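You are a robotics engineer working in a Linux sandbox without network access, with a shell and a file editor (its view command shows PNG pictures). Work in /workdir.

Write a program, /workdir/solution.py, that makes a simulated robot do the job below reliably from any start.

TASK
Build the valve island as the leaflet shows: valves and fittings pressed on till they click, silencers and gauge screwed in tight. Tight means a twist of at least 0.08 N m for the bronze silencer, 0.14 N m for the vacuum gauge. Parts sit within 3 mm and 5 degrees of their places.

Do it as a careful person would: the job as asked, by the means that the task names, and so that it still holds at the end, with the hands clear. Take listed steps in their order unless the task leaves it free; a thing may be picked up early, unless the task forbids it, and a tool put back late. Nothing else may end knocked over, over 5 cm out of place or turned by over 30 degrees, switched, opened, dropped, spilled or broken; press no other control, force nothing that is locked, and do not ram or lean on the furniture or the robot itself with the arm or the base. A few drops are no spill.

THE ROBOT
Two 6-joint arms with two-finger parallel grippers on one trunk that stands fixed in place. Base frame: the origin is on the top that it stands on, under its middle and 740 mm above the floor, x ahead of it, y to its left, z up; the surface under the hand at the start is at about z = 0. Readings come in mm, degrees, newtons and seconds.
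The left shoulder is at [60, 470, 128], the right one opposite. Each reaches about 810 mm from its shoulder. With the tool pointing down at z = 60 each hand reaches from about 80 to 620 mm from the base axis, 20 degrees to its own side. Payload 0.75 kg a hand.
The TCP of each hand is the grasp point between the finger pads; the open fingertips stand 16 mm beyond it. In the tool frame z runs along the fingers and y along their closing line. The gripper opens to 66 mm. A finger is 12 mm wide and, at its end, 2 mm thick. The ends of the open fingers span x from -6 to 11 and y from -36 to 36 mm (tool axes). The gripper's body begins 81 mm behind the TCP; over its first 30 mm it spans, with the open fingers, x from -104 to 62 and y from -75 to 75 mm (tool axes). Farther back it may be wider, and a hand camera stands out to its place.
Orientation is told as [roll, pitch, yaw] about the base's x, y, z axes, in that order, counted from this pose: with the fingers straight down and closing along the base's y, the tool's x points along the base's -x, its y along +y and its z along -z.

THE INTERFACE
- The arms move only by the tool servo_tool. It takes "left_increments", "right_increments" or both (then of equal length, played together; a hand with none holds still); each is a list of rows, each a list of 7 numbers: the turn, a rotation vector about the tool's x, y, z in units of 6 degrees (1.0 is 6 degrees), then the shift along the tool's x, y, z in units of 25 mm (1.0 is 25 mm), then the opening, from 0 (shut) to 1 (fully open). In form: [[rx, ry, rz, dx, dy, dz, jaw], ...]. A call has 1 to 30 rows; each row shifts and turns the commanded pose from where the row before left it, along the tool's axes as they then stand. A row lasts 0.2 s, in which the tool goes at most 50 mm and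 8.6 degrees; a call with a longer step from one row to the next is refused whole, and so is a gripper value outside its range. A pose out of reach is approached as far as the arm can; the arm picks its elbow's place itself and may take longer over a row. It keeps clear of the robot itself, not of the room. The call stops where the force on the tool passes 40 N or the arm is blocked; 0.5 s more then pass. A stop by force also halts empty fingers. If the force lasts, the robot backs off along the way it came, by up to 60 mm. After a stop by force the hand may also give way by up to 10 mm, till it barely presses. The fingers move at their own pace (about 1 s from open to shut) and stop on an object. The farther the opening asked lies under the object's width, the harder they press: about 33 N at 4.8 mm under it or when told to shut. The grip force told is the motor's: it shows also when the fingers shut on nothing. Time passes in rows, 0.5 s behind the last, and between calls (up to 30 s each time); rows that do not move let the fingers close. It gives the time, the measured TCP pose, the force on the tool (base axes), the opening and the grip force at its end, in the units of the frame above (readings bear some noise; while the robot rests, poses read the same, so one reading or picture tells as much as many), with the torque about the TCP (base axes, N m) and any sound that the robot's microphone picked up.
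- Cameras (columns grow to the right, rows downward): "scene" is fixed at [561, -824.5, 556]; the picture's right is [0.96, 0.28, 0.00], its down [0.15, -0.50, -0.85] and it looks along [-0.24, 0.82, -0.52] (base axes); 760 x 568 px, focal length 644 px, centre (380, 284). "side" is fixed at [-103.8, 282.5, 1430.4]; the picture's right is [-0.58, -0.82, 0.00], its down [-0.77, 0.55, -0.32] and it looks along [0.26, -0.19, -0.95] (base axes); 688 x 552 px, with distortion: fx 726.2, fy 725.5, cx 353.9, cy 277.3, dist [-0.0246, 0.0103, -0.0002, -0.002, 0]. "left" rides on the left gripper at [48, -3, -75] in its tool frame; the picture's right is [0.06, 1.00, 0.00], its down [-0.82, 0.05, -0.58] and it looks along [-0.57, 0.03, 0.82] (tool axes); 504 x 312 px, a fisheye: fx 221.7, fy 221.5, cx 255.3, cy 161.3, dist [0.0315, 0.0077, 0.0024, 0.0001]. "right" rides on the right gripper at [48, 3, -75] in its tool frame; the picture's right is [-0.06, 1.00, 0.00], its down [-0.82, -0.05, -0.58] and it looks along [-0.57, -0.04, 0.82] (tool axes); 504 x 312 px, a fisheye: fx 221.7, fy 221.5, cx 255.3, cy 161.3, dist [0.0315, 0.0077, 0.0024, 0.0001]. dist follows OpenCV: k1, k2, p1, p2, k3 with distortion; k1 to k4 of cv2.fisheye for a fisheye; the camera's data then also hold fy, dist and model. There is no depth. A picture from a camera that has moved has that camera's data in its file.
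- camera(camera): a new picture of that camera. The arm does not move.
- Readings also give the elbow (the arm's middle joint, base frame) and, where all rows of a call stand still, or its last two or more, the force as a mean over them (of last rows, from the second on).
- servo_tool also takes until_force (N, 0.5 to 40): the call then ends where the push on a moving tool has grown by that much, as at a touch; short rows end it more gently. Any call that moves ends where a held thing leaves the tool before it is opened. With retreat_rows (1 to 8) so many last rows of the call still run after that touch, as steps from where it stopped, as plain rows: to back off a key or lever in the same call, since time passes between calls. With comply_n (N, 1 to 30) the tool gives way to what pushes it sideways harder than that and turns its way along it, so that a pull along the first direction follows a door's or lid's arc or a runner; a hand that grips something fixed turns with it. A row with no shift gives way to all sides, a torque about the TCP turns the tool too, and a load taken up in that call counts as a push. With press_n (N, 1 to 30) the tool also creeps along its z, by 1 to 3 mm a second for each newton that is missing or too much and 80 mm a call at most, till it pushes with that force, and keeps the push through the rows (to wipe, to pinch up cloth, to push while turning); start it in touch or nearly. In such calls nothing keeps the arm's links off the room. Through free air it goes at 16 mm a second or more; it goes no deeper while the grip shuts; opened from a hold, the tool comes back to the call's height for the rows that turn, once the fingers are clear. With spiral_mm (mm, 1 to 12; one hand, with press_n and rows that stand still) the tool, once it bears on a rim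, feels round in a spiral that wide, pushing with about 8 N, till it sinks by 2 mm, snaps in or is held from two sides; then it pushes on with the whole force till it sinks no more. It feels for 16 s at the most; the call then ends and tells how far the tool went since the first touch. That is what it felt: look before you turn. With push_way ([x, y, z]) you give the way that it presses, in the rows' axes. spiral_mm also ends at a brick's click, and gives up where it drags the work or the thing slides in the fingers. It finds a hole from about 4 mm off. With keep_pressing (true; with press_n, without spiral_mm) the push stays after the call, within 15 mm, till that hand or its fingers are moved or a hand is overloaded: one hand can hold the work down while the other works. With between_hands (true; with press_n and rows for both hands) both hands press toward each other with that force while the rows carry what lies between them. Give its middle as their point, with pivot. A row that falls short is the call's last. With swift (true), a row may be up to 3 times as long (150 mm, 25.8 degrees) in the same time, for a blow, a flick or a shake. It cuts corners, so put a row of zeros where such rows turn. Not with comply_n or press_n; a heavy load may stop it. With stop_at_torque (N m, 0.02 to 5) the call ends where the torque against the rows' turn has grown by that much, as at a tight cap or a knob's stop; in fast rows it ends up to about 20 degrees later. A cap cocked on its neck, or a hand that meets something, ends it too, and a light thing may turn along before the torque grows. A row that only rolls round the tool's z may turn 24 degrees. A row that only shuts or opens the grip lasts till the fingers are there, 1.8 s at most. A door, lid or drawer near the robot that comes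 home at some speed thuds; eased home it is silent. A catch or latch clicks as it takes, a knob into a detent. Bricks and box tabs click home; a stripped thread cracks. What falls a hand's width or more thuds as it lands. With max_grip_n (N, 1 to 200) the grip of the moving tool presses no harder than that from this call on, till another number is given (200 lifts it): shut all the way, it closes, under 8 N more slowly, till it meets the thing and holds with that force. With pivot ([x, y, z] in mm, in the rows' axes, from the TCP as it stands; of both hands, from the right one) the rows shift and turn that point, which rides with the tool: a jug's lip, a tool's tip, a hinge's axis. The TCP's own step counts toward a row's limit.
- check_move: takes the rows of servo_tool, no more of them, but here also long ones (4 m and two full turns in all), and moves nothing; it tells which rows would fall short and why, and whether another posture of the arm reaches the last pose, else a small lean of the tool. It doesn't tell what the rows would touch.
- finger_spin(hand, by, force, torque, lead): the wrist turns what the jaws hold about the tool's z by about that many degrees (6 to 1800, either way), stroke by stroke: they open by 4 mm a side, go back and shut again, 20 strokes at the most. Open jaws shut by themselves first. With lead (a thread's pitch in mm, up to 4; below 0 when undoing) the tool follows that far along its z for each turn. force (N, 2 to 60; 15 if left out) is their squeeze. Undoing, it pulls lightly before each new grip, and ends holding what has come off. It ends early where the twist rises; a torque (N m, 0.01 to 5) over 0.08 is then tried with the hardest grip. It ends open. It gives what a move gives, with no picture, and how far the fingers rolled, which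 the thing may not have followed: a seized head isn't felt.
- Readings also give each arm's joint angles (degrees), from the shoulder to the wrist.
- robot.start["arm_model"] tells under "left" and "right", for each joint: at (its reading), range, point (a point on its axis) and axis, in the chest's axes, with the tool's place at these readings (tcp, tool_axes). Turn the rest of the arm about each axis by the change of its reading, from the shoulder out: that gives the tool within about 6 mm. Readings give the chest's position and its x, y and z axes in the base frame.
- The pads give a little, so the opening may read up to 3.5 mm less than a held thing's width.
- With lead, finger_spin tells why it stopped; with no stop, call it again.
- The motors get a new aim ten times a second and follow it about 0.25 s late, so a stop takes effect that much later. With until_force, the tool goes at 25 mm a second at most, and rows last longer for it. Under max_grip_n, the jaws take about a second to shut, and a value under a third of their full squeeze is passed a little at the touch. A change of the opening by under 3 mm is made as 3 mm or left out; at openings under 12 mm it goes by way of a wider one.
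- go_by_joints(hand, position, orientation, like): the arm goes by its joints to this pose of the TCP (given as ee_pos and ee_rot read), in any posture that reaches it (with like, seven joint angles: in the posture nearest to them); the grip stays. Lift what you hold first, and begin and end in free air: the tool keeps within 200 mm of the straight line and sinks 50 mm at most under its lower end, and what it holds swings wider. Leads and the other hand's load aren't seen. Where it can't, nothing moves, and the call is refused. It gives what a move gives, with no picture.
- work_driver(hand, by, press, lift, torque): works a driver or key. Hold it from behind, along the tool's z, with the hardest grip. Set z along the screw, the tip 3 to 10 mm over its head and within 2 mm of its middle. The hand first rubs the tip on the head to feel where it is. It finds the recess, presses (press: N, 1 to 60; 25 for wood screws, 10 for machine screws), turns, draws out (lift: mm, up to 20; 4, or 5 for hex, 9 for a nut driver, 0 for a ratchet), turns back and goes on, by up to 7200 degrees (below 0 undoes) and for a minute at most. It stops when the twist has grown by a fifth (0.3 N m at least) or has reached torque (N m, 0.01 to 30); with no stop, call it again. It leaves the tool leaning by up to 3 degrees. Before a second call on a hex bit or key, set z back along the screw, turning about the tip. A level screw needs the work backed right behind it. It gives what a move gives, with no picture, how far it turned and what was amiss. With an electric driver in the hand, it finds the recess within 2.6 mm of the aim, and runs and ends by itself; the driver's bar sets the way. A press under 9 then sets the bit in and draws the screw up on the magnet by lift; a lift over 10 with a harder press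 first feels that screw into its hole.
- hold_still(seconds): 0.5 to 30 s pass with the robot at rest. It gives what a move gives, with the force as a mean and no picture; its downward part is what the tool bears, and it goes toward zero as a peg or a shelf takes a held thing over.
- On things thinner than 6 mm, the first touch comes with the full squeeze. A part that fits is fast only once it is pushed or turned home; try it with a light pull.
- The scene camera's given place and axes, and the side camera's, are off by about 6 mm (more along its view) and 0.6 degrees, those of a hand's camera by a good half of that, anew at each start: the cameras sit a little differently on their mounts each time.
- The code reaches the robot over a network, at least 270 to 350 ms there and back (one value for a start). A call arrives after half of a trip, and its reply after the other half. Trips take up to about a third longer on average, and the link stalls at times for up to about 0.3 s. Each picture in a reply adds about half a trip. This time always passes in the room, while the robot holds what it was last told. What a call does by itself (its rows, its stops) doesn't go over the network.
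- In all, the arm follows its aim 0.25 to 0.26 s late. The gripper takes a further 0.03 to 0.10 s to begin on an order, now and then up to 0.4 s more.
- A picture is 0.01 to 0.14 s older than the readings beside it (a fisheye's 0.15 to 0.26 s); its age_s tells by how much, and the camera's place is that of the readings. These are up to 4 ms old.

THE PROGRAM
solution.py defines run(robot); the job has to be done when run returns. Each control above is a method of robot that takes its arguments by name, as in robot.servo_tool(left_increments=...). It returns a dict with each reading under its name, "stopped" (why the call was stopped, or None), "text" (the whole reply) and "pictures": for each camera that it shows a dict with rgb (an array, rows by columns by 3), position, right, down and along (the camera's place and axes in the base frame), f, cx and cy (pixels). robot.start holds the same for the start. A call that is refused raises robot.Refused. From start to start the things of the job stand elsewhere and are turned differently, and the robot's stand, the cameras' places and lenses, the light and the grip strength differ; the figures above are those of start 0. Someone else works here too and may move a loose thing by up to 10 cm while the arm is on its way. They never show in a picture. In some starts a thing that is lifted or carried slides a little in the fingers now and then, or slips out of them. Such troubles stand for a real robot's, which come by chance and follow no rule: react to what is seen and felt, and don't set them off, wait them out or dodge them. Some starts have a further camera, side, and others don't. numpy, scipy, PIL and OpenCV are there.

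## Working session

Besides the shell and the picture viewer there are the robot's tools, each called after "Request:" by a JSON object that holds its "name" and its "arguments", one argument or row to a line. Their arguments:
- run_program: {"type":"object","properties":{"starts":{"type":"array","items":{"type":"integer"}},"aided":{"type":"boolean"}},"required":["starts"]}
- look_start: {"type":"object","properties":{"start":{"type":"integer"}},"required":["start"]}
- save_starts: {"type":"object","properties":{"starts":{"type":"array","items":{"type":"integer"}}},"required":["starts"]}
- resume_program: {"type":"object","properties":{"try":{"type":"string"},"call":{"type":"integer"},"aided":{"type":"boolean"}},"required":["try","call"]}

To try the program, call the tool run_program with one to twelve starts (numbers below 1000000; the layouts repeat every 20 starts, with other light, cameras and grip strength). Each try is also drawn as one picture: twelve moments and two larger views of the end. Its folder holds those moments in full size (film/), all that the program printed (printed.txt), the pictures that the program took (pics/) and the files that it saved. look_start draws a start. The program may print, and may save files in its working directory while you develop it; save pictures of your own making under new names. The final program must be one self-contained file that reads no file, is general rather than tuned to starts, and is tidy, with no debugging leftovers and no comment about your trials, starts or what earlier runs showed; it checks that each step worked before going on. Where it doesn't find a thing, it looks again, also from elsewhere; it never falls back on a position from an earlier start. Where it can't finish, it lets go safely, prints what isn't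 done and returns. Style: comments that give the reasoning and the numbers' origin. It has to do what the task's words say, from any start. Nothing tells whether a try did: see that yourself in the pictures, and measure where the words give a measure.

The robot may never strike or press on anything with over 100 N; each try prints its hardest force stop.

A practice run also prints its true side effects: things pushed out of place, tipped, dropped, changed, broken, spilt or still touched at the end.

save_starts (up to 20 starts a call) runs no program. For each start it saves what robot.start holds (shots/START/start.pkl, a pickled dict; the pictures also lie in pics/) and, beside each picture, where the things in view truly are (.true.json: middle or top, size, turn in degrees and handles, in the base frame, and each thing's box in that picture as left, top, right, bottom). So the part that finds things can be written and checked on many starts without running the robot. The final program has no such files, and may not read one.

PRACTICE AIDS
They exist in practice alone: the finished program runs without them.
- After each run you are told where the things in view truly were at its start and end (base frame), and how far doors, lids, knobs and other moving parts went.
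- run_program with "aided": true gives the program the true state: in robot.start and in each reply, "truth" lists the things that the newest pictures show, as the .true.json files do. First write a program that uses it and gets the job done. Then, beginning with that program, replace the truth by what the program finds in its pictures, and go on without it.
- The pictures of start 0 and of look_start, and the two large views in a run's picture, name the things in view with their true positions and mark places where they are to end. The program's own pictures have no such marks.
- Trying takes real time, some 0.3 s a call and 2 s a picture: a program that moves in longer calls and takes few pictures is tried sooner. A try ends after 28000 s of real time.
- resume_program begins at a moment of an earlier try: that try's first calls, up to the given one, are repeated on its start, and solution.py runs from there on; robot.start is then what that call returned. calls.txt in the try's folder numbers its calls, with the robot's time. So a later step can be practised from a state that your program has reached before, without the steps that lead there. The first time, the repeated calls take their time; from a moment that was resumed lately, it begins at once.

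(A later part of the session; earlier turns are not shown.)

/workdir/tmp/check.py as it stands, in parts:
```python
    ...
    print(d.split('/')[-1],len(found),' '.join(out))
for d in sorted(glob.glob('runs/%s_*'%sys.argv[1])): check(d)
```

```bash
cd /workdir; for s in 40 41 42 47 50; do echo == $s; tail -n 3 runs/021_start$s/printed.txt | cut -c1-150; ls runs/021_start$s/pics | wc -l; done; sed -n '1,/^def fit_edges/p' src/d_view.py; sed -i "s/^for d in sorted(glob.glob('runs\/%s_\*'%sys.argv\[1\])): check(d)/for d in sorted(glob.glob('runs\/%s_*\/log.pkl'%sys.argv[1])): check(d[:-8])/" tmp/check.py; python tmp/check.py 021
```

```text
== 40
  spotted solenoid valve [ 514.28 -234.11   16.31] 1.09
  spotted solenoid valve [ 260.66 -336.2    19.27] 1.06
  spotted solenoid valve [ 221.39 -251.6    15.21] 1.03
134
== 41
  calibrated [417.9   72.58 -90.96] 15 1.27 2.88
  calibrated [419.51  74.33 -90.89] 24 1.4 2.9
  leaflet 0.98 [522.22 102.47   4.35]
108
== 42
  calibrated [361.27 -11.05 -79.24] 23 1.43 3.35
  calibrated [361.45 -11.   -79.19] 22 1.33 2.42
  leaflet 0.99 [528.6  -18.33   5.33]
112
== 47
  calibrated [388.61  95.57 -89.21] 14 0.96 2.16
  calibrated [389.48  96.51 -89.17] 23 1.09 2.49
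  leaflet 0.98 [516.01  95.15   3.82]
110
== 50
  spotted push-in fitting [362.3  482.21   8.88] 0.94
  spotted push-in fitting [266.15 265.18  16.38] 0.93
  spotted push-in fitting [352.92 416.34  15.93] 0.89
134


# ---------------------------------------------------------------- pictures

def sample(image, pixels):
    """The image at pixels of any shape, interpolated."""
    flat = np.asarray(pixels, np.float32).reshape(-1, 2)
    padded = np.pad(flat, ((0, -len(flat) % 1024 + (0 if len(flat) else 1024)), (0, 0))).reshape(-1, 1024, 2)
    values = cv2.remap(image, padded, None, cv2.INTER_LINEAR, borderMode=cv2.BORDER_REPLICATE)
    return values.reshape(-1, *image.shape[2:])[:len(flat)].reshape(*np.shape(pixels)[:-1], *image.shape[2:])


class View:
    """A hand camera's picture with the pose that it was taken from."""

    def __init__(self, picture, arm):
        self.arm, self.q, self.gap = arm, arm.q.copy(), arm.gap
        self.rgb = picture["rgb"]
        self.focal, self.centre = np.array([picture["f"], picture["fy"]]), np.array([picture["cx"], picture["cy"]])
        self.dist = picture["dist"]
        self.image = cv2.GaussianBlur(self.rgb.astype(np.float32), (0, 0), 0.7)
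        self.update()

    def update(self):
        """Works out the camera's pose, and where the fingers show, from the arm's newest calibration."""
        self.tool = forward(self.arm.side, self.q + self.arm.offset)
        self.camera, self.layers = self.tool @ self.arm.mount, None
        rows, columns = np.indices(self.rgb.shape[:2])
        # The fisheye's image circle fades out beyond 246 px.
        self.inside = np.hypot(columns - self.centre[0], rows - self.centre[1]) < 246
        self.inside[[0, 1, -2, -1]] = False
        fingers = np.zeros(self.rgb.shape[:2], np.uint8)
        for part in FINGER:
            for corners in both_fingers(part, self.gap):
                self.paint(fingers, apply(self.tool, corners), 1)
        self.free = (self.inside & (cv2.dilate(fingers, np.ones((5, 5))) == 0)).astype(np.float32)

    def paint(self, canvas, corners, value):
        """Fills in where a convex body shows."""
        local = apply(inverse(self.camera), corners)
        local[:, 2] = np.maximum(local[:, 2], 2)
        rim = local[cv2.convexHull(np.float32(local[:, :2] / local[:, 2:]), returnPoints=False)[:, 0]]
        rim = rim[:, None] + (np.roll(rim, -1, 0) - rim)[:, None] * np.arange(0, 1, 0.125)[:, None]
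        cv2.fillPoly(canvas, [np.int32(self.pixels(rim.reshape(-1, 3)) * 8)], value, shift=3)

    def bend(self, angle):
        square = angle * angle
        return 1 + square * (self.dist[0] + square * (self.dist[1] + square * (self.dist[2] + square * self.dist[3])))

    def pixels(self, points):
        """Where points given in the camera's frame show."""
        radius = np.hypot(points[..., 0], points[..., 1]) + 1e-9
        angle = np.arctan2(radius, points[..., 2])
        return points[..., :2] * (angle * self.bend(np.minimum(angle, 1.4)) / radius)[..., None] * self.focal + self.centre

    def project(self, points):
        return self.pixels(apply(inverse(self.camera), points))

    def rays(self, pixels):
        """The directions in the base frame that pixels look along."""
        flat = (np.asarray(pixels, float) - self.centre) / self.focal
        radius = np.linalg.norm(flat, axis=-1) + 1e-9
        angle = radius
        for _ in range(6):
            angle = radius / self.bend(angle)
        rays = np.concatenate([flat * (np.sin(angle) / radius)[..., None], np.cos(angle)[..., None]], -1)
        return rays @ self.camera[:3, :3].T

    def is_free(self, pixels):
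        return sample(self.free, pixels) > 0.99

    def outline(self, shape, pose, blockers=()):
        """The shape's edge points that can be seen: their indices, pixels and outward unit normals in the picture."""
        local = inverse(self.camera) @ pose
        shown = shape.seen_from(inverse(local)[:3, 3])
        points = shape.points[shown]
        pixels = self.pixels(apply(local, points))
        along, out = (unit(self.pixels(apply(local, points + 0.5 * way[shown])) - pixels)
                      for way in (shape.tangents, shape.face_a + shape.face_b))
        normals = np.c_[-along[:, 1], along[:, 0]]
        normals[(normals * out).sum(1) < 0] *= -1
        keep = self.is_free(pixels)
        for other, other_pose in blockers:
            keep &= ~other.hides(apply(inverse(other_pose) @ pose, points), apply(inverse(other_pose), self.camera[:3, 3]))
        return shown[keep], pixels[keep], normals[keep]

    def find_edges(self, pixels, normals, reach, speckled=False):
        """For each pixel the offset of the likeliest edge along its normal, and a weight from the edge's strength.

        On a speckled thing only such an edge counts as has calm beyond it.
        """
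        steps = np.arange(-reach - 1, reach + 1.01, 0.5)
        line = pixels[:, None] + steps[:, None] * normals[:, None]
        across = np.c_[-normals[:, 1], normals[:, 0]][:, None]
        colours = sum(sample(self.image, line + k * across) for k in (-1, 0, 1)) / 3
        # Grain grows with the root of the brightness, so edges are weighed against that.
        slope = np.linalg.norm(colours[:, 2:] - colours[:, :-2], axis=2) * 10 / np.sqrt(colours.mean(2)[:, 1:-1] + 20)
        before, here, after = slope[:, :-2], slope[:, 1:-1], slope[:, 2:]
        steps = steps[2:-2]
        merit = np.where((here >= after) & (here > before), np.minimum(here, 25 + 0.1 * here), 0)
        calm = np.ones_like(merit)
        if np.any(speckled):
            beyond = line[speckled, 2:-2] + 3.5 * normals[speckled, None]
            patch = np.array([sample(self.image, beyond + i * normals[speckled, None] + j * across[speckled])
                              for i in (-1, 1) for j in (-3, -1, 1, 3)])
            unrest = np.linalg.norm(patch.std(0), axis=-1) * 10 / np.sqrt(patch.mean((0, -1)) + 20)
            calm[speckled] = 1 / (1 + (unrest / 9) ** 4)
        merit *= calm * np.exp(-0.5 * (steps / (0.7 * reach)) ** 2)
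        best = merit.argmax(1)
        a, b, c, calm = (values[np.arange(len(pixels)), best] for values in (before, here, after, calm))
        offset = steps[best] + 0.5 * np.clip(0.5 * (a - c) / np.minimum(a - 2 * b + c, -1e-6), -1, 1)
        return offset, np.where(merit.max(1) > 0, calm * np.clip((b - 3) / 12, 0, 1), 0)


def fit_edges(views, shape, pose, spread, reaches=(6, 4, 3, 2, 1.5), about=np.eye(4), blockers=(), prior=None):
021_start43 15 
021_start44 15 v1(xy 2.2 dz 1 tilt 5 yaw 0) v2(xy 2.0 dz 1 tilt 3 yaw 0)
021_start45 15 v1(xy 1.0 dz 1 tilt 1 yaw 0)
021_start46 15 v0(xy 1.7 dz 1 tilt 3 yaw 1)
021_start48 15 v3(xy 1.9 dz 1 tilt 3 yaw 0)
021_start49 15 
021_start51 15 
```

```bash
cd /workdir; show(){ grep -n "" runs/021_start$1/printed.txt | grep -B$3 -A$4 -m1 "$2" | sed -E 's/set\(\)//g; s/ +/ /g' | cut -c1-150; echo ------; }; show 48 "block is not where" 12 16; show 44 "STOP" 18 5; for s in 43 44 45 46 48 49 51; do grep -A1 -E "on seat solenoid" runs/021_start$s/printed.txt | grep -v "^--" | sed -E 's/ +/ /g; s/on seat solenoid valve//' | paste - - | grep TRUE | sed -E 's/\[[0-9.]+, [-0-9.]+, ([0-9.]+)\]/\1/' | cut -c1-100; done
```

```text
170: lower [0.37 0.9 9.04] [-3.9 -5.5 7.1]
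171: push 10 [-0.08 -0.38 6.7 ] [2.7 4.6 5.8] 
172: push 15 [-0.32 -0.64 5.41] [ 4.9 7.3 14. ] 
173: push 19 [-0.24 -0.87 5.11] [ 3.6 4.9 14.3] 
174: push 22 [-0.24 -1.03 4.72] [ 6.3 7.5 16.9] 
175: push 25 [-0.22 -2.11 3.66] [ 3.4 4.1 20.5] 
176: push 28 [-0.3 -2.32 3.03] [ 3. 4.9 22.9] 
177: push 31 [-0.28 -2.83 1.88] [ 6.5 5.9 26. ] 
178: push 34 [-0.27 -3.08 1.48] [ 8.6 8.8 29.8] 
179: in hand 0.62 [-1.02 -0.07 -1.46] tilt 11.3 55.3
180: block wide 0.33 0.33 [-1.33 3.67 0.86 -0.05 -0.02 2.37]
181: block 0.33 [-0.18 -0.09 0.86 0.05 0.11 0.06]
182:Trouble: the manifold block is not where it was.
183: STOP ['clock: 857.5', 'stops so far: 1', 'stopped in row 5 (right hand): the arm was blocked; the commanded pose is now the measured one'] [-3.2 
184:Trouble: the arm was stopped on its way.
185:Trouble: a solenoid valve is still in the hand.
186: in hand 1.05 [-0.37 0.15 1.3 ] tilt 4.3 55.8
187: lower [ 2.26 2.07 11.57] [ 0.1 -0.1 0.3]
188: lower [1.87 1.24 7.89] [1. 0. 1.]
189: lower [0.96 0.92 3.65] [ 0.5 -0.3 1.2]
190: lower [1.05 2.13 3.05] [-0.5 -0.1 3.5]
191: set -0.26049441502951964 [-0.5 -0.1 3.5]
192: follow block 0.82 [ 0.69 -0.26 -0.05 -0. -0.13 -0.04]
193: [call 444 pic 124]
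194: examine solenoid valve 1.09 [240.65 -23.53 11.23] 4.7
195:MOVE solenoid valve 1 right seat cost 11.7 56.0 66.0 leans [40. 50.] t 890.5
196: hover 1.19 1.9
197: funnel [ 0.09 0.07 -0.17] [-0.08 0.08 -0.28]
198: lower [ 0.93 0.02 16.45] [1. 0.6 0.5]
------
142: heard snap in ['bear', 'push', 'insert'] 722.0
143: push 31 [ 0.18 -1.64 -1.42] [ 7.3 10.4 25.2] {'snap'}
144: block 0.82 [ 0.03 -0.47 -0.24 0.02 -0. 0.1 ]
145: on seat solenoid valve 1 0.92 [-0.3 0.59 0.24 -0.31 4.72 0.28]
146: TRUE [422.0, 53.0, 67.0] tilt 5
147: block wide 0.48 0.5 [ 0.61 -0.06 1.38 0.13 0.07 -0.44]
148: block 0.48 [ 0.52 0.09 1.18 -0.06 0.1 -0.31]
149: on seat solenoid valve 2 0.61 [ 1.95 -0.3 1.05 -1.45 -0.1 1.98]
150: funnel [ 0.57 0.1 -0.43] [ 0.14 -0.14 -0.05]
151: push 10 [0.82 1.22 2.17] [-1.5 1. 4.3] 
152: push 15 [1.26 2.31 1.51] [ 2.7 -2.6 16.3] 
153: push 19 [0.8 3.15 1.22] [ 0.8 1. 18.1] 
154: push 22 [0.4 3.86 0.83] [-3.9 4.7 18. ] 
155: push 25 [0.5 3.78 0.73] [ 1.8 -0.9 28.8] 
156: push 28 [0.52 3.9 0.8 ] [-3.7 6.2 23.7] 
157: push 31 [0.4 4.01 0.71] [ 1.1 0.2 34. ] 
158: push 34 [0.34 4.01 0.79] [-4.3 6. 29.2] 
159: push 37 [0.46 3.99 0.67] [-2.8 5.3 31.6] 
160: STOP ['clock: 781.7', 'head pan, tilt: [-7.8, 49.9]', 'stops so far: 1, the hardest at 45 N', 'stopped in row 3 (left hand): the force on the too
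161: block 0.86 [ 0.19 -0.58 -0.02 0.05 0.1 -0.08]
162: on seat solenoid valve 2 0.91 [-0.11 0.88 1. 1.14 -0.4 0.39]
163: TRUE AFTER PRESS [422.0, 55.0, 66.0] tilt 0
164: [call 383 pic 104]
165: examine solenoid valve 1.06 [ 376.32 -244.2 18.06] 1.4
------
  1 1.04 [-0.9 0.62 1.04 -0.16 3.49 0.19]	 TRUE 67.0 tilt 4
  2 0.83 [-0.16 -0.7 1.43 -0.66 -0.32 -0.26]	 TRUE AFTER PRESS 66.0 tilt 0
  1 0.95 [-0.88 1.67 1.83 1.31 3.88 0.59]	 TRUE 66.0 tilt 1
  1 0.89 [ 1.45 1.36 0.07 0.59 -1.12 -1.08]	 TRUE 66.0 tilt 0
  1 0.93 [ 1.27 1.58 0.1 1.28 -0.26 -0.81]	 TRUE 66.0 tilt 1
  1 0.92 [-0.3 0.59 0.24 -0.31 4.72 0.28]	 TRUE 67.0 tilt 5
  2 0.91 [-0.11 0.88 1. 1.14 -0.4 0.39]	 TRUE AFTER PRESS 66.0 tilt 0
  1 0.58 [ 1.09 1.38 1.94 0.52 -0.23 1.97]	 TRUE 67.0 tilt 6
  1 0.96 [-0.02 1.34 0.51 1.27 3.29 -0.03]	 TRUE 67.0 tilt 4
  1 0.93 [ 1.52 1.06 0.13 0.44 -0.56 -0.81]	 TRUE 66.0 tilt 1
  1 0.99 [-1.53 0.32 1.32 0.03 3.96 -0.1 ]	 TRUE 67.0 tilt 4
  2 0.92 [ 0.3 0.99 0.05 1.49 -0.74 0.92]	 TRUE AFTER PRESS 66.0 tilt 0
  1 0.86 [ 1.24 0.92 0.62 0.75 -0.53 -1.36]	 TRUE 67.0 tilt 2
  1 1.0 [ 0.51 1.05 0.75 1.23 -0.68 -0.49]	 TRUE 66.0 tilt 1
  1 1.01 [ 0.93 0.81 0.45 0.68 -0.74 -1.08]	 TRUE 66.0 tilt 1
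  1 0.99 [-0.83 1.35 2.43 1.47 4.49 0.15]	 TRUE 67.0 tilt 3
  1 0.96 [-1.18 1.49 2.26 1.58 2.67 0.64]	 TRUE 66.0 tilt 1
  1 1.08 [-1.3 0.29 0.17 0.72 1.72 0.05]	 TRUE 66.0 tilt 1
  1 0.98 [ 0.74 1. 0.46 1.48 -0.49 -0.13]	 TRUE 66.0 tilt 0
  1 1.01 [-2.59 0.16 0.4 0.28 3.67 0.2 ]	 TRUE 67.0 tilt 3
  2 0.89 [ 0.12 0.38 -0.11 -0.02 -0.11 0.02]	 TRUE AFTER PRESS 66.0 tilt 0
  1 1.01 [-1.58 0.39 0.81 0.22 1.36 0.46]	 TRUE 67.0 tilt 1
  1 0.85 [ 1.35 1.02 0.29 1.43 -1.32 -0.64]	 TRUE 66.0 tilt 0
  1 0.85 [ 1.53 0.32 0.59 -0.02 1.08 -0.66]	 TRUE 67.0 tilt 4
  1 0.97 [ 0.02 0.69 -0.22 0.68 -0.3 0.02]	 TRUE 66.0 tilt 1
  1 0.81 [ 0.79 0.04 -2.25 0.3 1.16 -0.25]	 TRUE 67.0 tilt 3
  2 0.74 [ 0.77 0.24 0.25 0.79 -1.41 0.34]	 TRUE AFTER PRESS 66.0 tilt 0
  1 0.95 [ 0.2 0.57 -1.78 0.72 0.76 0.2 ]	 TRUE 66.0 tilt 1
  1 0.93 [ 1.35 1.27 0.34 1.44 -1.11 -1.07]	 TRUE 66.0 tilt 0
  1 0.91 [-0.58 0.59 0.38 -0.1 0.94 -0.55]	 TRUE 66.0 tilt 1
  1 0.97 [-1.18 1.53 1.54 1.16 4.01 0.77]	 TRUE 66.0 tilt 1
  1 0.82 [ 1.78 1.42 -0.39 1.07 -1.12 -1.58]	 TRUE 66.0 tilt 0
  1 0.88 [ 0.67 1.44 -0.04 1.16 0.45 -0.84]	 TRUE 66.0 tilt 0
```

```bash
cd /workdir && cat build.sh && wc -l src/* && cat src/a_head.py src/b_arm.py
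```

```text
#!/bin/bash
# usage: build.sh [dev files...]   (without dev files the lines marked #DBG are left out)
cd /workdir; cat src/*.py > dev/lib.py
if [ $# -gt 0 ]; then cat src/*.py "$@" > solution.py; else cat src/*.py | grep -v '#DBG' > solution.py; fi
python3 -c "import ast;ast.parse(open('solution.py').read())"
   100 src/a_head.py
   298 src/b_arm.py
   190 src/c_model.py
   266 src/d_view.py
   210 src/e_room.py
   165 src/f_find.py
    90 src/g_kind.py
   119 src/h_plan.py
   359 src/i_look.py
   178 src/j_job.py
   278 src/k_main.py
  2253 total
"""Builds the valve island with two arms."""
import re

import cv2
import numpy as np
from scipy.ndimage import maximum_filter
from scipy.optimize import least_squares
from scipy.spatial import ConvexHull
from scipy.spatial.transform import Rotation

cv2.setNumThreads(1)


class Trouble(Exception):
    """A step did not work out; the caller looks again and plans anew."""


# ---------------------------------------------------------------- poses (4 x 4, mm and degrees)

def shift(x=0.0, y=0.0, z=0.0):
    pose = np.eye(4)
    pose[:3, 3] = x, y, z
    return pose


def _turn(i, j, degrees):
    c, s = np.cos(np.radians(degrees)), np.sin(np.radians(degrees))
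    pose = np.eye(4)
    pose[i, i], pose[i, j], pose[j, i], pose[j, j] = c, -s, s, c
    return pose


def rot_x(degrees):
    return _turn(1, 2, degrees)


def rot_y(degrees):
    return _turn(2, 0, degrees)


def rot_z(degrees):
    return _turn(0, 1, degrees)


def make_pose(axes, place):
    pose = np.eye(4)
    pose[:3, :3], pose[:3, 3] = axes, place
    return pose


def inverse(pose):
    return make_pose(pose[:3, :3].T, -pose[:3, :3].T @ pose[:3, 3])


def apply(pose, points):
    return np.asarray(points, float) @ pose[:3, :3].T + pose[:3, 3]


def from_vector(six):
    """Pose from a shift and a rotation vector."""
    return make_pose(Rotation.from_rotvec(six[3:], degrees=True).as_matrix(), six[:3])


def to_vector(pose):
    return np.r_[pose[:3, 3], Rotation.from_matrix(pose[:3, :3]).as_rotvec(degrees=True)]


def turned(pose, degrees):
    """The pose turned on the spot, about the vertical."""
    return make_pose(rot_z(degrees)[:3, :3] @ pose[:3, :3], pose[:3, 3])


def raised(poses, heights, way=(0, 0, 1)):
    poses = np.array(poses)
    poses[..., :3, 3] += np.asarray(heights, float)[..., None] * way
    return poses


def between(a, b, share):
    return a @ from_vector(to_vector(inverse(a) @ b) * share)


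def wrap(degrees):
    return (degrees + 180) % 360 - 180


def heading(vector):
    return np.degrees(np.arctan2(vector[1], vector[0]))


def unit(vector):
    return vector / (np.linalg.norm(vector, axis=-1, keepdims=True) + 1e-12)


def angle_between(a, b):
    return np.degrees(np.arccos(np.clip((unit(a) * unit(b)).sum(-1), -1, 1)))


UP = np.array([0.0, 0.0, 1.0])
FINGERS_DOWN = rot_y(180)       # the tool's pose that the readings' angles are counted from


# ---------------------------------------------------------------- the arms

# Link lengths as robot.start["arm_model"] gives them. Its third joint is fixed and left out.
UPPER_ARM = np.array([59.55, 0.0, 300.0])
FOREARM, WRIST_TO_TCP = 300.0, 199.7
# The joints' ranges less 4 degrees, cut so that the arm is never quite stretched or folded, nor its wrist straight.
JOINT_LOW = np.array([-171.0, -100, 30, -130, 12, -171])
JOINT_HIGH = np.array([171.0, 66, 160, 130, 122, 171])
FOLDED = 150        # with the elbow bent farther, the hand may meet the arm's own foot
SIGN = {"left": -1, "right": 1}         # the left arm counts its waist and its two rolls the other way round
FULL_GAP = 66.0
FINGERTIP = np.array([3.4, 0.0, 15.3])      # in the tool's frame: the tips lie a little to the camera's side of the TCP


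def shoulder_of(side):
    return np.array([60.0, -470.0 * SIGN[side], 128.0])


def links(side, q):
    """The frames of the upper arm (at the shoulder), the forearm (at the elbow), the wrist and the tool."""
    s = SIGN[side]
    upper = shift(*shoulder_of(side)) @ rot_z(s * q[0]) @ rot_y(q[1])
    fore = upper @ shift(*UPPER_ARM) @ rot_y(q[2])
    wrist = fore @ shift(z=FOREARM) @ rot_z(s * q[3])
    return upper, fore, wrist, wrist @ rot_y(q[4]) @ rot_z(s * q[5]) @ shift(z=WRIST_TO_TCP)


def forward(side, q):
    return links(side, q)[3]


def jacobian(side, q):
    """Columns: the TCP's shift (mm) and the tool's turn (degrees) for a degree of each joint."""
    upper, fore, wrist, tool = links(side, q)
    s = SIGN[side]
    axes = np.array([[0, 0, s], upper[:3, 1], fore[:3, 1], s * wrist[:3, 2], wrist[:3, 1], s * tool[:3, 2]])
    points = np.array([f[:3, 3] for f in (upper, upper, fore, wrist, wrist, wrist)])
    return np.vstack([np.radians(np.cross(axes, tool[:3, 3] - points)).T, axes.T])


def backward(side, tools):
    """Joint angles (elbow up, wrist not flipped) for one tool pose or a stack of them; NaN where out of reach."""
    s = SIGN[side]
    wrist = tools[..., :3, 3] - WRIST_TO_TCP * tools[..., :3, 2] - shoulder_of(side)
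    waist = np.arctan2(wrist[..., 1], wrist[..., 0])
    upper, crook = np.linalg.norm(UPPER_ARM), np.arctan2(UPPER_ARM[0], UPPER_ARM[2])
    cos_bend = ((wrist ** 2).sum(-1) - upper ** 2 - FOREARM ** 2) / (2 * upper * FOREARM)
    bend = np.arccos(np.where(np.abs(cos_bend) < 1, cos_bend, np.nan))
    lean = (np.arctan2(np.hypot(wrist[..., 0], wrist[..., 1]), wrist[..., 2])
            - np.arctan2(FOREARM * np.sin(bend), upper + FOREARM * cos_bend))
    cw, sw, cp, sp = np.cos(waist), np.sin(waist), np.cos(lean + bend), np.sin(lean + bend)
    fore = np.stack([np.stack(row, -1) for row in
                     ((cw * cp, sw * cp, -sp), (-sw, cw, 0 * cw), (cw * sp, sw * sp, cp))], -2)
    m = fore @ tools[..., :3, :3]
    return np.degrees(np.stack([s * waist, lean - crook, bend + crook, s * np.arctan2(m[..., 1, 2], m[..., 0, 2]),
                                np.arccos(np.clip(m[..., 2, 2], -1, 1)),
                                s * np.arctan2(m[..., 2, 1], -m[..., 2, 0])], -1))


class Arm:
    """One arm. It keeps three things apart: the command, the motors' readings and the true joint angles.

    The true angles are the readings plus six offsets, which calibrate() finds. The readings trail the command by
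    the sag and the friction of each joint; moves add that trail to the command beforehand.
    """

    def __init__(self, robot, side):
        self.robot, self.side = robot, side
        self.offset = np.zeros(6)
        self.heard = set()                      # the sounds during its calls
        self.failures = []                      # tool poses at which a grip has failed
        self.take(robot.start)
        self.jaw = min(1.0, (self.gap + 0.5) / FULL_GAP)
        self.command = self.q.copy()
        self.way = np.zeros(6)                  # the way each joint went last
        picture = robot.start["pictures"][side]
        axes = Rotation.from_matrix(np.array([picture["right"], picture["down"], picture["along"]]).T).as_matrix()
        self.told_mount = inverse(self.tool) @ make_pose(axes, picture["position"])
        self.mount = self.finger_mount = self.told_mount        # the camera in the tool's frame

    def take(self, reply):
        """Notes a reply's readings. The joint angles come rounded to 0.1 degrees, so the pose refines them."""
        self.reply = reply
        rough = np.delete(reply[self.side + "_joint angles"], 2)
        turn = Rotation.from_euler("xyz", reply[self.side + "_ee_rot"], degrees=True).as_matrix()
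        tool = forward(self.side, rough)
        miss = np.r_[reply[self.side + "_ee_pos"] - tool[:3, 3],
                     Rotation.from_matrix(turn @ FINGERS_DOWN[:3, :3] @ tool[:3, :3].T).as_rotvec(degrees=True)]
        weight = np.array([1, 1, 1, 3, 3, 3.0])
        rows = np.vstack([jacobian(self.side, rough) * weight[:, None], 3 * np.eye(6)])
        self.q = rough + np.linalg.lstsq(rows, np.r_[miss * weight, np.zeros(6)], rcond=None)[0]
        self.gap = reply[self.side + "_finger_gap"]
        self.force = np.array(reply[self.side + "_contact_force"])
        self.heard |= set(re.findall(r"\w+", str(reply.get("heard") or "")))

    @property
    def tool(self):
        return forward(self.side, self.q + self.offset)

    def joints_for(self, tools):
        return backward(self.side, tools) - self.offset

    def trail(self, q, way):
        """Reading minus command for joints that come to rest after going the given ways (+1, -1).

        The numbers are a fit to a hundred free moves. Only the shoulder's depend on the posture, by the torque
        (N m) with which the arm's weight loads it.
        """
        upper, fore, wrist, tool = links(self.side, q)
        out = unit(np.cross(upper[:3, 1], [0, 0, 1.0]))
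        elbow, hand, tcp = ((f[:3, 3] - upper[:3, 3]) @ out / 1000 for f in (fore, wrist, tool))
        load = 9.81 * (0.78 * elbow + 0.92 * hand + 0.36 * tcp)
        rising = np.array([-0.17, -0.25 + 0.07 * load, -0.2, -0.25, -0.25, -0.28])
        falling = np.array([0.17, 0.8 + 0.215 * load, 1.05, 0.25, 0.35, 0.28])
        return np.where(way > 0, rising, np.where(way < 0, falling, (rising + falling) / 2))

    def call(self, control, **arguments):
        try:
            self.take(getattr(self.robot, control)(**arguments))
        except self.robot.Refused as refusal:
            raise Trouble("the robot refused a move (%s)" % refusal) from None
        return self.reply

    def play(self, commands, rest=0, **options):
        """Sends joint commands as rows, one or more to each, and tells whether all of them were carried out."""
        rows, q = [], self.command
        for goal in commands:
            parts = 1
            while True:
                tools = [forward(self.side, q + (goal - q) * i / parts) for i in range(parts + 1)]
                steps = np.array([to_vector(inverse(a) @ b) for a, b in zip(tools, tools[1:])])
                # A row may go 50 mm and 8.6 degrees.
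                if np.linalg.norm(steps[:, :3], axis=1).max() < 48 and np.linalg.norm(steps[:, 3:], axis=1).max() < 8.4:
                    break
                parts += 1
            rows += [[*(step[3:] / 6), *(step[:3] / 25), self.jaw] for step in steps]
            q = goal
        rows += [[0, 0, 0, 0, 0, 0, self.jaw]] * rest
        for first in range(0, len(rows), 30):
            chunk = [[float(v) for v in row] for row in rows[first:first + 30]]
            reply = self.call("servo_tool", **{self.side + "_increments": chunk}, **options)
            if reply["stopped"] or "out of reach" in reply["text"]:
                "spiral_mm" in options or print("   STOP", [l for l in reply["text"].split("\n") if not l.startswith(("left", "right", "chest"))], self.force)  #DBG
                self.lose_track()
                return False
        self.command = q
        return True

    def lose_track(self):
        """After a stop the robot has set the command anew, near to where the arm stands."""
        self.command, self.way = self.q.copy(), np.zeros(6)

    def follow(self, path, rest=0, **options):
        """Takes the readings along a path of joint angles, a row to each."""
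        commands, q, way = [], self.q, self.way.copy()
        held = self.q - self.command
        for goal in path:
            going = np.abs(goal - q) > 0.02
            turning_back = going & (np.sign(goal - q) != way)
            way = np.where(going, np.sign(goal - q), way)
            held = np.where(going, self.trail(goal, way), held)
            if not commands and turning_back.any() and len(path) > 1:
                commands.append(q - held)       # takes up the friction first, so that all joints set off together
            commands.append(goal - held)
            q = goal
        done = self.play(commands, rest, **options)
        if done:
            self.way = way
        return done

    def glide(self, tool, step=6.0, **options):
        """Takes the tool to a pose in a straight line, by step mm a row."""
        start = self.tool
        gap = to_vector(inverse(start) @ tool)
        count = int(np.ceil(max(np.linalg.norm(gap[:3]) / step, np.linalg.norm(gap[3:]) / min(step, 6.0), 1)))
        path = self.joints_for(np.array([between(start, tool, (i + 1) / count) for i in range(count)]))
        if not np.isfinite(path).all() or np.abs(np.diff(np.vstack([self.q, path]), axis=0)).max() > 40:
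            raise Trouble("a straight move is out of reach")
        return self.follow(path, **options)

    def swing(self, goals, **options):
        """Goes through the given joint angles, straight in joint space, at up to 40 mm and 7.5 degrees a row."""
        path, q = [], self.q
        for goal in goals:
            tools = [forward(self.side, q + (goal - q) * i / 8) for i in range(9)]
            steps = np.array([to_vector(inverse(a) @ b) for a, b in zip(tools, tools[1:])])
            count = int(np.ceil(8 * max(np.linalg.norm(steps[:, :3], axis=1).max() / 40,
                                        np.linalg.norm(steps[:, 3:], axis=1).max() / 7.5, 0.1)))
            path += [q + (goal - q) * (i + 1) / count for i in range(count)]
            q = goal
        return self.follow(path, **options)

    def nudge(self, step):
        """Shifts the tool by step (mm, base frame), at 3 mm a row."""
        turn = np.linalg.solve(jacobian(self.side, self.q + self.offset), np.r_[step, 0, 0, 0])
        way = np.sign(turn) * (np.abs(turn) > 0.03)
        # A joint first has to cross what is left of its friction. That is known only to some tenths of a degree.
        turn += way * np.maximum(way * (self.q - self.command - self.trail(self.q, way)) - [0.12, 0.35, 0.35, 0.3, 0.3, 0.3], 0)
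        self.way = np.where(way, way, self.way)
        rows = int(np.linalg.norm(step) / 3) + 1
        return self.play([self.command + turn * (i + 1) / rows for i in range(rows)])

    def bear(self, tool, force):
        """Has the tool push straight down with about force newtons, keeping to the vertical through a pose.

        The joints are springs. Just lowering the command would push sideways too, so each joint is wound up by the
        torque that the push needs of it. Their stiffness (N m a radian) was measured against the bench.
        """
        q = self.joints_for(raised(tool, self.tool[2, 3] - tool[2, 3]))
        torques = -force * np.degrees(jacobian(self.side, q + self.offset)[2]) / 1000
        command = q - self.trail(q, np.zeros(6)) + np.degrees(torques / [230, 230, 230, 120, 120, 120])
        return self.play(np.linspace(self.command, command, 3)[1:], rest=1)

    def funnel(self, tool, way, point=FINGERTIP, length=12.0):
        """Brings a point of the tool exactly to its place, coming along way from about length mm off.

        A joint that turns back must first cross its friction, which makes corrections on the spot futile. So the hand
        comes in by ever smaller steps, each aimed anew, on the slant that best keeps the three big joints turning.
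        """
        goal = apply(tool, point)
        slants = np.array([length * (np.array([x, y, 0]) / 4 - way) for x, y in unit(np.indices((5, 5)).reshape(2, -1).T - 2.0)])
        turns = np.linalg.solve(jacobian(self.side, self.joints_for(tool) + self.offset), np.c_[slants, 0 * slants].T)
        slant = slants[np.argmax(np.nan_to_num(np.abs(turns[:3].T) * [2, 1, 1]).min(1))]
        tools = np.array([shift(*slant * share) @ tool for share in (1.4, 1.4, 1.2, 1.0)])
        self.resync()
        if not np.isfinite(self.joints_for(tools)).all() or not self.follow(self.joints_for(tools)):
            raise Trouble("the arm can't come near")
        for share in (0.65, 0.35, 0.15, 0.0):
            if not self.nudge(goal + slant * share - apply(self.tool, point)):
                raise Trouble("the arm was stopped")
        print("      funnel", apply(self.tool, point) - goal, to_vector(inverse(tool) @ self.tool)[3:])  #DBG
        return apply(self.tool, point) - goal

    def descend(self, tool, way=UP, point=FINGERTIP, step=4.0):
        """Lowers a point of the tool to its place by steps that are each aimed anew. Returns how far it stays short.

        Where the hand bears on something, the soft arm's command goes on. It stops at 5 mm of that, some 8 N.
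        """
        def miss():
            return apply(self.tool, point) - apply(tool, point)

        lag = 0
        for _ in range(int(miss() @ way / step) + 4):
            height = miss() @ way
            if lag > 5 or height < 1:
                break
            down = min(height, step + step / 2 * (height < 1.5 * step))
            if not self.nudge(-0.7 * (miss() - height * way) - down * way):
                break
            lag = max(lag + down - (height - miss() @ way), 0)
            print("    lower", miss(), self.force, *self.heard)  #DBG
        return miss() @ way

    def relax(self):
        """Brings the command back to where the arm stands, so that it presses on nothing."""
        self.play([self.q - self.trail(self.q, np.zeros(6))])
        self.way = np.zeros(6)

    def roll(self, degrees):
        """Rolls the tool about its z, by up to 24 degrees a row. Returns the motor's twist at the end, in N m.

        The robot ends the roll if the fingers slip far on what they hold; the twist then counts as without bounds.
        """
        count = max(int(np.ceil(abs(degrees) / 23)), 1)
        reply = self.call("servo_tool", **{self.side + "_increments": [[0, 0, float(degrees) / count / 6, 0, 0, 0, self.jaw]] * count})
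        self.command = self.command + [0, 0, 0, 0, 0, degrees * SIGN[self.side]]
        if reply["stopped"] or "out of reach" in reply["text"]:
            print("   STOP", reply["stopped"])  #DBG
            self.lose_track()
            if "left the tool" in reply["text"]:
                return np.inf
            raise Trouble("the wrist was stopped")
        return float(-self.tool[:3, 2] @ reply[self.side + "_torque"])

    def set_gap(self, gap, rows=1, **options):
        self.jaw = float(np.clip(gap / FULL_GAP, 0, 1))
        self.play([], rows, **options)

    def resync(self):
        """Gives the command anew, as a whole. Summed up from many rows, it strays by some millimetres."""
        tool = forward(self.side, self.command)
        angles = Rotation.from_matrix((tool @ FINGERS_DOWN)[:3, :3]).as_euler("xyz", degrees=True)
        self.call("go_by_joints", hand=self.side, position=tool[:3, 3].tolist(), orientation=angles.tolist(),
                  like=np.insert(self.command, 2, 0).tolist())

    def seek(self, width):
        """Has the robot feel for a hole in a spiral of this width. That moves the command, so it is given anew."""
        down = (-forward(self.side, self.command)[2, :3]).tolist()
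        self.play([], 2, press_n=8, spiral_mm=width, push_way=down)
        print("    seek", self.reply["clock"], [l[-22:] for l in self.reply["text"].split("\n") if "first touch" in l], bool(self.reply["stopped"]))  #DBG
        self.command, self.way = self.q - self.trail(self.q, np.zeros(6)), np.zeros(6)
        self.resync()

    def look(self):
        picture = self.robot.camera(camera=self.side)["pictures"][self.side]
        return View(picture, self)
```

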